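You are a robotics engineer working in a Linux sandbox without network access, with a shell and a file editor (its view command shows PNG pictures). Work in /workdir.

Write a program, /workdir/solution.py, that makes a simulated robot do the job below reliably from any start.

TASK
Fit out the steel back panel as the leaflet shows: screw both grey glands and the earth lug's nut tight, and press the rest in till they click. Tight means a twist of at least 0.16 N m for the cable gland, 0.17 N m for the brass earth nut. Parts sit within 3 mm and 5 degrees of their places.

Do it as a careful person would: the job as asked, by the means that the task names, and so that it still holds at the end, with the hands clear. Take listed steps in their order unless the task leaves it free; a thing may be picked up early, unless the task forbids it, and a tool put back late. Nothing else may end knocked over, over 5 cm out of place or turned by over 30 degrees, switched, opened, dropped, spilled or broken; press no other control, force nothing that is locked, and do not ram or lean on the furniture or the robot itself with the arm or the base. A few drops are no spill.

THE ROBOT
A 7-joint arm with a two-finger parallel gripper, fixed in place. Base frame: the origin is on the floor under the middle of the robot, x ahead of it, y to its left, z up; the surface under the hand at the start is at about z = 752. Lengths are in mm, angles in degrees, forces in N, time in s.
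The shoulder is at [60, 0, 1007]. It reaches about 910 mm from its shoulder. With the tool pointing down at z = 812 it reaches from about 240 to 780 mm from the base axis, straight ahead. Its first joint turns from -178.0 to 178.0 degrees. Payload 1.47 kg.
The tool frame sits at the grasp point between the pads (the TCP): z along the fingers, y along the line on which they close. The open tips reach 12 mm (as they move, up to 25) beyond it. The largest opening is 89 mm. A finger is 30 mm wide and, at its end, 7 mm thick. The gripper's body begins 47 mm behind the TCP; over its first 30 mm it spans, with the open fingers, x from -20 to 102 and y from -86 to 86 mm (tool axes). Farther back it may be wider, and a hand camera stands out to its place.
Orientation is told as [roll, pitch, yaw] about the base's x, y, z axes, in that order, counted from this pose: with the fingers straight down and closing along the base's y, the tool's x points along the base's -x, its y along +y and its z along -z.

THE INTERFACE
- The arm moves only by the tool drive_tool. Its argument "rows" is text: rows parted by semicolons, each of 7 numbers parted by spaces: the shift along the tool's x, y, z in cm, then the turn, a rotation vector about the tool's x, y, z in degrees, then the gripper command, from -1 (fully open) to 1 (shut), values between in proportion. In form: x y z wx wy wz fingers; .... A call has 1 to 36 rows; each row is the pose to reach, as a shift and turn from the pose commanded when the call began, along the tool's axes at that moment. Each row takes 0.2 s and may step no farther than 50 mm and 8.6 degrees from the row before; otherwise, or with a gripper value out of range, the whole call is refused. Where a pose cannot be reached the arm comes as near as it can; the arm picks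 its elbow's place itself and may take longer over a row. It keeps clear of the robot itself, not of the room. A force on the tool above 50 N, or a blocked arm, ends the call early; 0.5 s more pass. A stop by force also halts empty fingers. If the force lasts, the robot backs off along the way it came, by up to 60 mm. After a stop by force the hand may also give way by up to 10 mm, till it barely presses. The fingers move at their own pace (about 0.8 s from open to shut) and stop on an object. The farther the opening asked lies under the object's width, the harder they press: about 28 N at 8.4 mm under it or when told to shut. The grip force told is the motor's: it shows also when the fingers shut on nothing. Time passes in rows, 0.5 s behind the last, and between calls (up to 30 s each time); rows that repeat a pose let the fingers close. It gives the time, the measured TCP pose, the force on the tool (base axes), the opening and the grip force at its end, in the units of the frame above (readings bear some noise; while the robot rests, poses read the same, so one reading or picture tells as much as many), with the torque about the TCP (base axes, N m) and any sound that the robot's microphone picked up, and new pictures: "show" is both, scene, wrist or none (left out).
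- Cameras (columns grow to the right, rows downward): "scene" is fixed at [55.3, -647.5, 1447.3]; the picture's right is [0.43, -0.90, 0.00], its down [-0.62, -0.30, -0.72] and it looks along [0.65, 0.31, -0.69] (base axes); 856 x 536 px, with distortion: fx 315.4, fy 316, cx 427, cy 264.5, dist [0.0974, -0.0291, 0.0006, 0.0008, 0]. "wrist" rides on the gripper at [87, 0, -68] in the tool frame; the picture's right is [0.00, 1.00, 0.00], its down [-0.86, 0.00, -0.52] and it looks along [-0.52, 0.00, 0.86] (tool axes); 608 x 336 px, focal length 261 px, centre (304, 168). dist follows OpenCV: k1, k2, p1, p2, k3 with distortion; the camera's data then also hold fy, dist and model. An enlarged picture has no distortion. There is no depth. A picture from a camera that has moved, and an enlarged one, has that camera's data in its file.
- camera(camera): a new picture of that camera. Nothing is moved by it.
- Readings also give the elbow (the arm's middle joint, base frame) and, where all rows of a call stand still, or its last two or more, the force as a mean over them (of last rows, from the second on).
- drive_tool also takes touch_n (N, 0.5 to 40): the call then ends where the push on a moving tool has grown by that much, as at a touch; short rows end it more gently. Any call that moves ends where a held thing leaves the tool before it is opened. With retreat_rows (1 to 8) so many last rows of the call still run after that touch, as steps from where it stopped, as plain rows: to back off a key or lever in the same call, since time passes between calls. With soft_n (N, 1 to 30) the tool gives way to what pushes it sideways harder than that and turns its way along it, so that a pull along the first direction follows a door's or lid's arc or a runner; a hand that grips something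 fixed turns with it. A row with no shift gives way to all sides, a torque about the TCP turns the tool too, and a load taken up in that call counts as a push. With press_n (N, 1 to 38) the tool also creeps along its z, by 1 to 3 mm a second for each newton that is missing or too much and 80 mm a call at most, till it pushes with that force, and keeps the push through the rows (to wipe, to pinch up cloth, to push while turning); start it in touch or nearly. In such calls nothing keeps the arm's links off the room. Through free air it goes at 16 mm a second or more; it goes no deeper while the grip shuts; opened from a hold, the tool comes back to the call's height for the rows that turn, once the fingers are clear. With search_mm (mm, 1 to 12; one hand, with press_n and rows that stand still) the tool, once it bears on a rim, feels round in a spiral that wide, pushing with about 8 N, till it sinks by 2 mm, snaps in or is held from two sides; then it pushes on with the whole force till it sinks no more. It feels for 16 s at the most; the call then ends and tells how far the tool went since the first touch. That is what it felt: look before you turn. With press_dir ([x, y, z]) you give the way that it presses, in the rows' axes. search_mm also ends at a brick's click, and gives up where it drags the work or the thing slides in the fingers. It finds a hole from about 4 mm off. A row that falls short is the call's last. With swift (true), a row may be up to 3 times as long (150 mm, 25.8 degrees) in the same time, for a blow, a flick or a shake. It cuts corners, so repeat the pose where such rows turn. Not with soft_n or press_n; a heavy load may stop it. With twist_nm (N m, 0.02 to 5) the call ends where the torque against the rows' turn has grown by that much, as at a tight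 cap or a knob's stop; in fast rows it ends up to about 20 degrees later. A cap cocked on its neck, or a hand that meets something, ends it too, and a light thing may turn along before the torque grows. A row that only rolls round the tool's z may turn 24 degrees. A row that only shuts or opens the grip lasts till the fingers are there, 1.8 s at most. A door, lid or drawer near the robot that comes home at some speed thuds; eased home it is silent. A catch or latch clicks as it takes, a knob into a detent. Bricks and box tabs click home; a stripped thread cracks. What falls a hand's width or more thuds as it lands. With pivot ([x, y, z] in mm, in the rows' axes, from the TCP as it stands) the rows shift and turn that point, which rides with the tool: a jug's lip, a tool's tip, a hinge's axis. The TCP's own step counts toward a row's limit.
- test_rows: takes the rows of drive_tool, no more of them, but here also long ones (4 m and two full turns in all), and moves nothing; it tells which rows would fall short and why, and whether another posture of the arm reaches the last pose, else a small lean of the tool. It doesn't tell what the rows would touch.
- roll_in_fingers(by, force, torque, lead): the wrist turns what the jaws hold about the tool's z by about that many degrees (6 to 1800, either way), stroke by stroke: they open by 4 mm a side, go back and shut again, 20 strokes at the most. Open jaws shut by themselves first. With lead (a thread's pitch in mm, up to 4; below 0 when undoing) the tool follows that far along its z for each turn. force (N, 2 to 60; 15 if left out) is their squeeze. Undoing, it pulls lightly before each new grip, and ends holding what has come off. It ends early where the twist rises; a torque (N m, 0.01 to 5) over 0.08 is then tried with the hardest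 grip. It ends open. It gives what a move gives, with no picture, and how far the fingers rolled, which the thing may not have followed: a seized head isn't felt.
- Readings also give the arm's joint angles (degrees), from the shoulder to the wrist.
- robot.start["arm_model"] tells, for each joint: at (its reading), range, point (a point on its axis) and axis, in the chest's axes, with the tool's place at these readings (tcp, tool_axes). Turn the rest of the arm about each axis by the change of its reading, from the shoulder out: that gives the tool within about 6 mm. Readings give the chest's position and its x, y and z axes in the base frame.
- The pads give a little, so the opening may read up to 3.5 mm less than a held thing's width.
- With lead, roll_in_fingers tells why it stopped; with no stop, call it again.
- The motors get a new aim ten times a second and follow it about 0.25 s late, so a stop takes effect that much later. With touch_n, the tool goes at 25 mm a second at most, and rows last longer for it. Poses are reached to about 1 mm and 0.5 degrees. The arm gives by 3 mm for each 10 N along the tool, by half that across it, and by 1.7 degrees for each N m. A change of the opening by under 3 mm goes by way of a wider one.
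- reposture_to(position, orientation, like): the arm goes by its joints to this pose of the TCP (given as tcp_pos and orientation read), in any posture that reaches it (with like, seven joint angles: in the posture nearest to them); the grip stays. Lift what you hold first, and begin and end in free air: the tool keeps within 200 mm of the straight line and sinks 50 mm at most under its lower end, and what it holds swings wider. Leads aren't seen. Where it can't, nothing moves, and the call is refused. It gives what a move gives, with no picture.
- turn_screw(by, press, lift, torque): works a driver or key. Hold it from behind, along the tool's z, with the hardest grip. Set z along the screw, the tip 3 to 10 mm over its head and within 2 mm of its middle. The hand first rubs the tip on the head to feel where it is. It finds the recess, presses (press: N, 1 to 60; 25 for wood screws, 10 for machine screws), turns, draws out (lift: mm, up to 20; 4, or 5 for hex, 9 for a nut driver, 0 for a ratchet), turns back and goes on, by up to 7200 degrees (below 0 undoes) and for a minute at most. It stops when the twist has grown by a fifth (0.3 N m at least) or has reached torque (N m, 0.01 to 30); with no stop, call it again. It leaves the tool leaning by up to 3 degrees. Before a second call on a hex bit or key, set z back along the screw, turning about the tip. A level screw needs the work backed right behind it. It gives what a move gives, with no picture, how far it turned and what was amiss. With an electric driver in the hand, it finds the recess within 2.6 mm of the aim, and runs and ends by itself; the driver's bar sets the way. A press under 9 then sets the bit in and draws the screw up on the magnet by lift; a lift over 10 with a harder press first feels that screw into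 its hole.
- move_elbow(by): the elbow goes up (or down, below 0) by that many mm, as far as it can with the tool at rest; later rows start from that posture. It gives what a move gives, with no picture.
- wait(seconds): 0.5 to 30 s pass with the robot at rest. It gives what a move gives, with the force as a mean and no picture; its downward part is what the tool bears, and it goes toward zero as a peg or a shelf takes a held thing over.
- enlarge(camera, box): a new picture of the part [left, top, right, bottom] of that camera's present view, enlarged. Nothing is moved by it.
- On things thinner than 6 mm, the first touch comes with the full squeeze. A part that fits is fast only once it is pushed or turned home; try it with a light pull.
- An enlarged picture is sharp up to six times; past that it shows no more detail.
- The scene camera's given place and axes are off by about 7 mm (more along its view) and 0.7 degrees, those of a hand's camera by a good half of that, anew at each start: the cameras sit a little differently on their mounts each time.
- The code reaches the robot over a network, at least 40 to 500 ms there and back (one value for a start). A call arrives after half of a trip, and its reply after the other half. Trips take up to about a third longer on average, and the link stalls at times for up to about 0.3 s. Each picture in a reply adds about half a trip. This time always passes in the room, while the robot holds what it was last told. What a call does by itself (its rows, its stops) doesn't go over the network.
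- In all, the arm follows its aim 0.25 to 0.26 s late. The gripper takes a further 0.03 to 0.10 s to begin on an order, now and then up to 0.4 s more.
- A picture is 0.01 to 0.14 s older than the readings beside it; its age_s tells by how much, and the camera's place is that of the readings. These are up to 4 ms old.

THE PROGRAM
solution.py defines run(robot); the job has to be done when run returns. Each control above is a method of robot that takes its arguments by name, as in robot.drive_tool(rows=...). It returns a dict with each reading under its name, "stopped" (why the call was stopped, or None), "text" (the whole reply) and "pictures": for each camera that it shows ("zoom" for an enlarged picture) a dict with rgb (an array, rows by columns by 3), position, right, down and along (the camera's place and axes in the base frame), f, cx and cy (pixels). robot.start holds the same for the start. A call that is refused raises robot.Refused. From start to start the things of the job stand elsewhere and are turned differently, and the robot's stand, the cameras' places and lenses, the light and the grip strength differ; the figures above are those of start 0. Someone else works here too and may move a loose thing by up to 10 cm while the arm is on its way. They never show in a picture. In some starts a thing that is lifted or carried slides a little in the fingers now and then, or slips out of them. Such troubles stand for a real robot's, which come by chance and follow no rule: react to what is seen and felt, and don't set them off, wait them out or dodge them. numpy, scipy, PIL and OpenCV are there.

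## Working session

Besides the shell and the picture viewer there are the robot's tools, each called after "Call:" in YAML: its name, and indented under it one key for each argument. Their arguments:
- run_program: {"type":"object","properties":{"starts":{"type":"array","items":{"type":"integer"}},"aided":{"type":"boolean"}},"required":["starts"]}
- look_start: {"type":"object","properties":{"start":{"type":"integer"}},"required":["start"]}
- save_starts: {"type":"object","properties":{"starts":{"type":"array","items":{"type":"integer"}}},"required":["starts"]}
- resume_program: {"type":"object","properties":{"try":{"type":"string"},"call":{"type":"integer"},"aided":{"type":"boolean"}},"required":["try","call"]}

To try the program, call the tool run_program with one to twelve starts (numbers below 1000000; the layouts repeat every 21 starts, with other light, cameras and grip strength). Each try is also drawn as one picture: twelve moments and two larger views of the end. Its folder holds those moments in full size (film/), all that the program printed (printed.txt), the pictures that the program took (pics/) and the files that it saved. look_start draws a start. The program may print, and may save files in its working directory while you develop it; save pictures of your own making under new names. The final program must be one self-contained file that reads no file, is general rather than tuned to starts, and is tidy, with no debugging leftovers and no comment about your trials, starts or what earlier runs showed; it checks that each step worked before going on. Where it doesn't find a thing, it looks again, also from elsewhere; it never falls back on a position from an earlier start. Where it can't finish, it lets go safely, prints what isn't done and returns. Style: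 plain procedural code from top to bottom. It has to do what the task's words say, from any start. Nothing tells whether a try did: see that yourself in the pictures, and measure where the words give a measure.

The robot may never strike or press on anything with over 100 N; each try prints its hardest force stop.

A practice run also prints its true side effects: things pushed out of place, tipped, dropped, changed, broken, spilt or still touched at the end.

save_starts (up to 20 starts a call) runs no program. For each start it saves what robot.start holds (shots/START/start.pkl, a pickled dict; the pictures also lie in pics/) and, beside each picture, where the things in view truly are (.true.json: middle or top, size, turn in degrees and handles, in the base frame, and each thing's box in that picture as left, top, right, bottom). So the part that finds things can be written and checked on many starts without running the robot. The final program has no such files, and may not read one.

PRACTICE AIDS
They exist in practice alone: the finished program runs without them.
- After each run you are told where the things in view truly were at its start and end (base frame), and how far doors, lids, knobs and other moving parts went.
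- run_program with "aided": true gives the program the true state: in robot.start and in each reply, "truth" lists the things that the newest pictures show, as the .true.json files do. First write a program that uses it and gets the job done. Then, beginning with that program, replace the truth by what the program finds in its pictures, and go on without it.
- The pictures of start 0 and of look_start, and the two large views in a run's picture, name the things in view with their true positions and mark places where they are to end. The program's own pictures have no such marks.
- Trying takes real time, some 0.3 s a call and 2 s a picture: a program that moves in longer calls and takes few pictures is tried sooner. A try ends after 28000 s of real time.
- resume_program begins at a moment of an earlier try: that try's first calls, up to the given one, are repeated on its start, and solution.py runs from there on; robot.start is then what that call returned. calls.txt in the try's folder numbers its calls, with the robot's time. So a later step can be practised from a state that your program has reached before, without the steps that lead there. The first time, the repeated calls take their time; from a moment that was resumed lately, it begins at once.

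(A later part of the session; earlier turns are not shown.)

```bash
cd /workdir && cat src/i_act.py
```

```text
# ---------------------------------------------------------------- looking at one part

def middle_of(part):
    return part.p + part.R @ KINDS[part.kind].middle if part.kind else part.p


def colours_from_afar(name):
    return ("brass", "green") if name == "lug" else (KINDS[name].colour,)


def may_be(part, name):
    if part.kind:
        return part.kind == name
    return part.colour in colours_from_afar(name) and (name != "grille" or part.width > 35)


def forget(part):
    S.parts = [other for other in S.parts if other is not part]


def picture_of(kind, p, R):
    """An enlarged picture of a part in a pose, ready for fitting."""
    return prepare(zoom_on(p + R @ kind.middle, 0.8 * kind.girth + 35), kind)


def inspect(part):
    """Finds a part's kind and pose from several sides; forgets it where none is there."""
    update_world(part)
    names = [name for name in KINDS if may_be(part, name)]
    point, spread = middle_of(part), (15, 15) if part.kind or part.width > 35 or "lug" in names else (7.5, 7.5)
    (u, v, _), (u0, u1, v0, v1, _) = to_bench(point), POCKETS[0]
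    pocket = part.colour == "black" and not part.kind and u0 < u < u1 and v0 < v < v1  # dark even when empty
    if pocket:
        point, spread = on_bench((u0 + u1) / 2, (v0 + v1) / 2, BOARD_TOP), (32, 12)
    span = 150 if pocket or "grille" in names else 85
    views, best = [], (-1,)
    set_fingers(FULL_OPENING if span > 100 else max(S.opening, 30))
    poses = viewpoints(point, 5)
    for batch in (poses[:3], poses[3:]):
        views += [zoom_on(point, span) for pose in batch if travel(*pose)]
        if len(views) > 1:
            best = max(((*fit_pose(KINDS[name], views, point, spread), name) for name in names), key=lambda fit: fit[0])
        if best[0] > CLEAR_FIT:
            break
    dev_inspect(part, best, views)  # DEV
    found = best[1] + best[2] @ KINDS[best[3]].middle if best[0] >= FAINT_FIT else None
    if found is None or any(other.seated and np.linalg.norm(middle_of(other) - found) < 8 for other in S.parts):
        S.stale |= part.sure and not pocket
        S.blanks.append(part)
        forget(part)
        return False
    part.steady = bool(part.kind) and np.linalg.norm(found - point) < 2
    part.score, part.p, part.R, part.kind = best
    part.solid = part.sure = part.fresh = True
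    size = max(KINDS[part.kind].girth / 4, 14)
    S.parts = [other for other in S.parts
               if other is part or other.seated or np.linalg.norm(middle_of(other) - found) > size]
    return True


def still_there(part):
    """Whether the camera sees a part where it was."""
    kind = KINDS[part.kind]
    view = picture_of(kind, part.p, part.R)
    p, _, (score,) = refine(kind, part.p, part.R, [view], (3, 2, 1.5, 1, 0.7), (3, 3, 0.2, 1, 1, 3))
    dev_log("last look", round(score, 2), (p - part.p).round(1))  # DEV
    return score > 0.4 * part.score and np.linalg.norm(p - part.p) < 2.2


def holding():
    """Whether the shut fingers are as far apart as the held part is wide."""
    if S.held is not None and not S.held.width - 6 < S.reply["opening"] < S.held.across + 2:
        dev_log("LOST", S.reply["opening"], to_bench(S.p).round(), S.reply["stopped"])  # DEV
        S.held, S.stale = None, True
    return S.held is not None


def measure_hold():
    """Looks how the part sits between the fingers, and takes it over where it has slid."""
    held, kind = S.held, KINDS[S.held.kind]
    p, R = S.p + S.R @ held.p, S.R @ held.R
    view, fits = picture_of(kind, p, R), []
    for along, down, pitch in SLIDES:
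        turned = turn(S.R[:, 1], pitch) @ R
        start = p + (R - turned) @ kind.middle + S.R @ [along, 0, down]
        *pose, (score,) = refine(kind, start, turned, [view], (2.5, 2, 1.5, 1, 0.7, 0.7), (1.5, 0.3, 1.5, 1, 4, 1),
                                 frame=S.R, resting=False)
        fits.append((score + 0.04 * (along == down == pitch == 0), *pose))
    score, seen_p, seen_R = max(fits, key=lambda fit: fit[0])
    slid = S.R.T @ (seen_p - p + (seen_R - R) @ kind.middle)
    pitch = Rotation.from_matrix(S.R.T @ seen_R @ R.T @ S.R).as_rotvec(degrees=True)[1]
    dev_hold(view, score, slid, pitch, seen_p, seen_R)  # DEV
    if score > FAINT_FIT and (np.linalg.norm(slid) > 2 or abs(pitch) > 5):
        turned = turn(Y, pitch * (abs(pitch) > 3)) @ held.R
        held.p, held.R = held.p + slid * [1, 0, 1] + (held.R - turned) @ kind.middle, turned


# ---------------------------------------------------------------- handling one part

def go_near(p, R, way, least):
    """Travels to the nearest pose in free air on a way out from a tool pose, with its load if it has one."""
    loaded = holding()
    for distance in least + np.array([0, 10, 20, 35, 55, 80]):
        arrived = headroom((p + distance * way)[None], R[None])[0] > 0 and travel(p + distance * way, R)
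        if arrived or loaded != holding():
            return arrived and loaded == holding()
    return False


def creep_to(p, R, step, touch):
    """Moves in short rows; False where the hand or its load touches something on the way."""
    return follow(line(S.aim, (S.aim[0] + p - S.p, R @ S.R.T @ S.aim[1]), step), touch_n=touch)


def lower_to_touch():
    creep_to(S.p - to_bench(S.p)[2] * Z, S.R, 1, 3)


def let_go(opening):
    """Opens the fingers and draws the hand back along them."""
    S.held = None
    set_fingers(opening)
    p, R = S.aim
    near = (p - 12 * R[:, 2], R)
    follow(line(S.aim, near, 4) + line(near, (p - STAND_OFF * R[:, 2], R), 17) + [(p - STAND_OFF * R[:, 2], R)])


def pick(part, grasp):
    """Takes a part and lifts it; False where it isn't in the hand afterwards."""
    p, R = grasp.pose
    part.fresh = False
    set_fingers(grasp.opening)
    if not go_near(p, R, -R[:, 2], STAND_OFF) or not (still_there(part) or part.steady):
        return False
    if creep_to(p - 28 * R[:, 2], R, 5, 4) and creep_to(p - 4 * R[:, 2], R, 2, 4) and creep_to(p, R, 1, 3):
        settle_at(p, R)
    dev_log("at grasp", (S.R.T @ (S.p - p)).round(1), S.reply["stopped"])  # DEV
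    if np.linalg.norm(S.p - p) < 3.2:
        grasp.p = grasp.p + R.T @ (p - S.p) * [1, 0, 1]
        set_fingers(0)
        dev_log("gripped", S.reply["opening"], S.reply["grip_force"], S.reply["ft_force"])  # DEV
        if grasp.width - 5 < S.reply["opening"] < grasp.across + 2:
            S.held = grasp
            forget(part)
            update_world()
            near = (S.aim[0] + 9 * Z, S.aim[1])
            follow(line(S.aim, near, 3) + line(near, (near[0] + 15 * Z, near[1]), 8))
            return holding()
    let_go(grasp.opening)
    return False


def put_down(part, job):
    """Puts the held part on a free place, as upright as the grasp allows, or else where the hand is."""
    pose = rest_pose(S.held, S.p, job, 1) or rest_pose(S.held, S.p, job, 4)
    if pose and go_near(*tool_at(*pose, S.held.p, S.held.R), Z, 20):
        measure_hold()
        p, R = tool_at(*pose, S.held.p, S.held.R)
        if creep_to(p + (S.held.fall + 6) * Z, R, 3, 4):
            creep_to(p - 1.5 * Z, R, 0.5, 2.5)
        dev_log("put", to_bench(pose[0]).round(), (S.p - p).round(1), S.reply["ft_force"], S.reply["stopped"] is not None)  # DEV
    elif holding():
        dev_log("PUT HERE", pose is None)  # DEV
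        lower_to_touch()
    if holding():
        part.p, part.R = S.p + S.R @ S.held.p, S.R @ S.held.R
        S.parts.append(part)
        let_go(S.held.across + 6)


def drag_nearer(part):
    """Slides and turns a part under the finger tips, so that it lies nearer and points at the robot."""
    update_world(part)
    kind, part.fresh = KINDS[part.kind], False
    points = (kind.points - kind.middle) @ part.R.T
    top = middle_of(part) + points[:, 2].max() * Z
    set_fingers(max(np.ptp(kind.points[:, 0]) - 30, 0))
    moves = []
    for way, spin in product(np.vstack([ring(length, 0, 16) for length in (15, 40, 70)]), (0, -20, 20, -40, 40)):
        shares = np.linspace(0.25, 1, 7)
        swept = to_bench(middle_of(part) + shares[:, None, None] * way + points @ turn(Z, -spin * shares))
        if (swept[..., 2] > height_at(S.grown[1], swept) - 2).all() and swept[..., 1].min() > MAT[2] + 10:
            out = (top + way - S.shoulder) * [1, 1, 0]
            moves.append((np.linalg.norm(out) - 150 * abs(unit(out) @ turn(Z, spin) @ part.R[:, 0]), way, spin))
    for (_, way, spin), lean in product(sorted(moves, key=lambda move: move[0])[:8], (25, 35, 45, 55)):
        R = turn(Z, azimuth(top) + 180 + spin * np.array([-0.7, 0.3])) @ turn(Y, lean) @ DOWN
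        p = [top, top + way] - R @ [-15, 0, tip_reach(S.opening)]
        free = np.isfinite(crowding(p + 2 * Z, R, S.opening, S.opening))
        if (inverse(p, R)[1] & free).all() and go_near(p[0], R[0], Z, 15):
            if not creep_to(p[0] - 3 * Z, R[0], 1, 2):
                end = (S.aim[0] + p[1] - p[0], R[1])
                follow(line(S.aim, end, 2.5), press_n=4, press_dir=(S.R.T @ -Z).tolist())
                dev_log("dragged", lean, spin, (way @ S.axes).round(), (S.p - p[1]).round(1), S.reply["ft_force"], dev_text())  # DEV
                part.R = turn(Z, spin) @ part.R
                part.p = top + way - points[:, 2].max() * Z - part.R @ kind.middle
            shift(30 * Z, 6)
            return


# ---------------------------------------------------------------- fitting one part
# p and R are the tool's pose with the held part seated.

def press(force, **search):
    """Presses straight down; with a search it feels round for the hole and ends with the push eased."""
    follow([S.aim] * 5, press_n=force, press_dir=(S.R.T @ -Z).tolist(), **search)
    dev_log("press", force, search.get("search_mm", 0), S.reply["ft_force"], dev_text())  # DEV
    push = np.array(S.reply["ft_force"])
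    if search and push[2] > 4:
        follow([(S.aim[0] + push * [0.15, 0.15, 0.25], S.aim[1])] * 2)
        dev_log("eased", S.reply["ft_force"], dev_text())  # DEV


def clicked():
    """Whether the last sound was that of a catch taking."""
    return S.heard[-1:] == ["snap"]


def click_in(job, p):
    """Presses the held part into its hole; tells whether it is in, clicked or not."""
    for search in (3, 6):
        press(14, search_mm=search)
        dev_log("depth", (S.p - p).round(1))  # DEV
        if clicked() or not holding() or S.p[2] - p[2] < job.rise - 1.2:
            return clicked() or holding()
    return False


def poke(job):
    """Presses a part that stands in its hole home with the shut finger tips."""
    set_fingers(0)
    p = job.p + (KINDS[job.kind].points[:, 2].max() + tip_reach(0)) * Z
    R = plumb(S.R)
    if creep_to(p + (job.rise + 3) * Z, R, 4, 4):
        creep_to(p, R, 1, 3)
    for force in (22, 34):
        if S.p[2] - p[2] < job.rise - 1 and not clicked():
            press(force)
    let_go(0)


def slip_on(job, p, R):
    """Lowers the lug's ring over the stud, trying round about where it lands on top."""
    for offset in np.vstack([[0, 0, 0], ring(1.1, 0, 6), ring(2.2, 0, 12)]):
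        settle_at(p + offset + (job.rise + 1.5) * Z, R)
        creep_to(p + offset - 1 * Z, R, 0.6, 2)
        dev_log("lug", (offset @ S.axes).round(1), ((S.p - p) @ S.axes).round(1), S.reply["ft_force"])  # DEV
        if not holding():
            return False
        if S.p[2] - p[2] < job.rise - 4:
            if S.p[2] - p[2] > 2:
                press(4)
            return True
        shift(2.5 * Z, 1.5)
    return False


def start_thread(job, p, R):
    """Lowers a gland or the nut till it rests on the first thread; tells whether it is in."""
    thread = job.turns * job.lead / 360
    creep_to(p, R, 0.5, 2.5)
    dev_log("lowered", (S.p - p).round(1), job.rise, S.reply["ft_force"])  # DEV
    if S.p[2] - p[2] > thread + (job.rise - thread) / 4 and holding():
        press(9, search_mm=3)
        dev_log("searched", (S.p - p).round(1))  # DEV
    return holding() and S.p[2] - p[2] < thread + (job.rise - thread) / 2


def roll(job, by, torque):
    """Turns a gland or the nut; tells how far the fingers went and why they stopped."""
    take(S.robot.roll_in_fingers(by=by, force=15, lead=np.sign(by) * job.lead, torque=torque))
    dev_log("roll", to_bench(S.p).round(1), dev_text())  # DEV
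    S.held, S.opening = None, S.reply["opening"]
    return abs(S.reply["fingers rolled"]), S.reply["stopped"] or ""


def over_thread(job, left):
    """The tool's pose for turning a gland or the nut that has so many degrees left to go."""
    hold = KINDS[job.kind].holds[0]
    return job.p + (hold.low + 2 + tip_reach(hold.width) + max(left, 0) * job.lead / 360) * Z, plumb(job.axes)


def tighten(job, left):
    """Screws a gland or the nut down by the degrees left and pulls it up.

    False where it falls out, or where it jams early; then it is undone again.
    """
    for _ in range(5):
        p = over_thread(job, left)[0]
        if np.linalg.norm(S.p - p) > 1.8 or angle(S.R[:, 2], -Z) > 2:
            dev_log("recentre", (S.p - p).round(1))  # DEV
            set_fingers(max(S.opening, job.opening))
            settle_at(p, plumb(S.R))
        rolled, why = roll(job, 1800, job.torque)
        left -= rolled
        if "nothing" in why:
            return False
        if "twist" in why or left < -900:
            break
    if left < 0.3 * job.turns:
        roll(job, 80, 1.15 * job.torque)
        return True
    for _ in range(2):
        if "off its thread" in roll(job, -min((job.turns - left) / 2 + 180, 1000), 0.5)[1]:
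            break
    return False


def looks_seated(job, R):
    """Whether the camera sees a part in a job's place, at its full depth."""
    kind = KINDS[job.kind]
    view = picture_of(kind, job.p, R)
    fits = [refine(kind, job.p + up * Z, R @ turn(Z, spin), [view], (2.5, 2, 1.5, 1, 0.7), (0.5, 0.5, 3, 2, 2, 10))
            for up in (0, 4) for spin in ((0, 20, 40) if job.kind == "gland" else (0,))]
    p, _, (score,) = max(fits, key=lambda fit: fit[2][0])
    dev_seated(job, score, p - job.p, view, _)  # DEV
    return score > FAINT_FIT and abs(p[2] - job.p[2]) < 2.8


def seat(part, job):
    """Carries the held part to its place and fits it. It stays in the hand where it doesn't go in."""
    held = S.held
    pose = seat_pose(job, held, 2)
    if pose is None or not go_near(*tool_at(*pose, held.p, held.R), Z, job.rise + 14):
        return
    measure_hold()
    p, R = tool_at(*pose, held.p, held.R)
    if angle(R[:, 2], -Z) > 15 or np.isinf(crowding(p[None] + 2 * Z, R[None], held.width, held.width + 7)[0]):
        return
    S.heard, inside = [], False
    job.axes, job.opening = R, (held.across if job.lead else held.width) + 7
    if creep_to(p + (job.rise + 3) * Z, R, 3, 4):
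        settle_at(p + (job.rise + 1.5) * Z, R)
        inside = start_thread(job, p, R) if job.lead else slip_on(job, p, R) if job.kind == "lug" else click_in(job, p)
    if not inside:
        shift((job.rise + 14) * Z, 5)
        return
    home = not job.lead or tighten(job, job.turns)
    let_go(job.opening)
    if not job.lead and job.kind != "lug":
        if not clicked():
            poke(job)
        home = clicked()
    part.p, part.R = pose
    S.parts.append(part)
    part.seated = home and (looks_seated(job, pose[1]) or inspect(part) and np.linalg.norm(part.p - job.p) < 2.5)
    dev_log("DONE" if part.seated else "NOT DONE", job.kind, S.heard)  # DEV


# ---------------------------------------------------------------- the lug's direction

def come_down_to(p, R, opening):
    """Brings the open fingers down round a fitted part; False where they don't get there."""
    set_fingers(opening)
    if go_near(p, R, Z, 25) and creep_to(p + 4 * Z, R, 2, 4) and creep_to(p, R, 1, 3):
        settle_at(p, R)
    return np.linalg.norm(S.p - p) < 2.5


def lug_turn(lug):
    """By how many degrees the camera sees the lug turned round its stud; None where it isn't made out."""
    kind, stud = KINDS["lug"], lug.p + S.axes @ LUG_EYE
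    update_world(next(part for part in S.parts if part.kind == "lug" and part.seated))
    views = [picture_of(kind, lug.p, S.axes) for pose in viewpoints(lug.p + 5 * Z, 2, slants=(28, 42)) if travel(*pose)]
    if not views:
        return None
    fits = [refine(kind, stud - R @ LUG_EYE, R, views, (2.5, 2, 1.5, 1, 0.7), (1, 1, 0.3, 1, 1, 10))
            for R in S.axes @ turn(Z, np.arange(-48, 49, 6))]
    _, R, scores = max(fits, key=lambda fit: fit[2].mean())
    u, v, _ = R[:, 0] @ S.axes
    dev_lug(np.degrees(np.arctan2(v, u)), scores, views, _, R, fits)  # DEV
    return np.degrees(np.arctan2(v, u)) if scores.mean() > FAINT_FIT else None


def swing_lug(lug, turned):
    """Takes the lug by its tail and swings it round the stud to its place."""
    stud, tail = lug.p + S.axes @ LUG_EYE, S.axes @ ([6, 0, tip_reach(12) + 2] - LUG_EYE)
    poses = [(stud + spin @ tail, spin @ plumb(lug.axes)) for spin in turn(Z, np.linspace(turned, 0, 12))]
    if come_down_to(*poses[0], lug.opening + 2):
        set_fingers(0)
        follow(poses + poses[-1:])
    dev_log("swung", S.reply["ft_force"], S.reply["opening"])  # DEV
    let_go(lug.opening)


def align_lug(lug, nut=None):
    """Sees to it that the lug's tail points the right way. A nut that is on is slackened for that."""
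    turned = lug_turn(lug)
    for _ in range(3):
        if turned is None or abs(turned) < 2.5:
            break
        if nut and come_down_to(*over_thread(nut, 0), nut.opening):
            roll(nut, -SLACK, 0.5)
            let_go(nut.opening)
            turned = lug_turn(lug) or turned
        swing_lug(lug, turned)
        if nut:
            if not (come_down_to(*over_thread(nut, SLACK), nut.opening) and tighten(nut, SLACK)):
                return False
            let_go(nut.opening)
        turned = lug_turn(lug)
    return turned is not None and abs(turned) < 4.5
```

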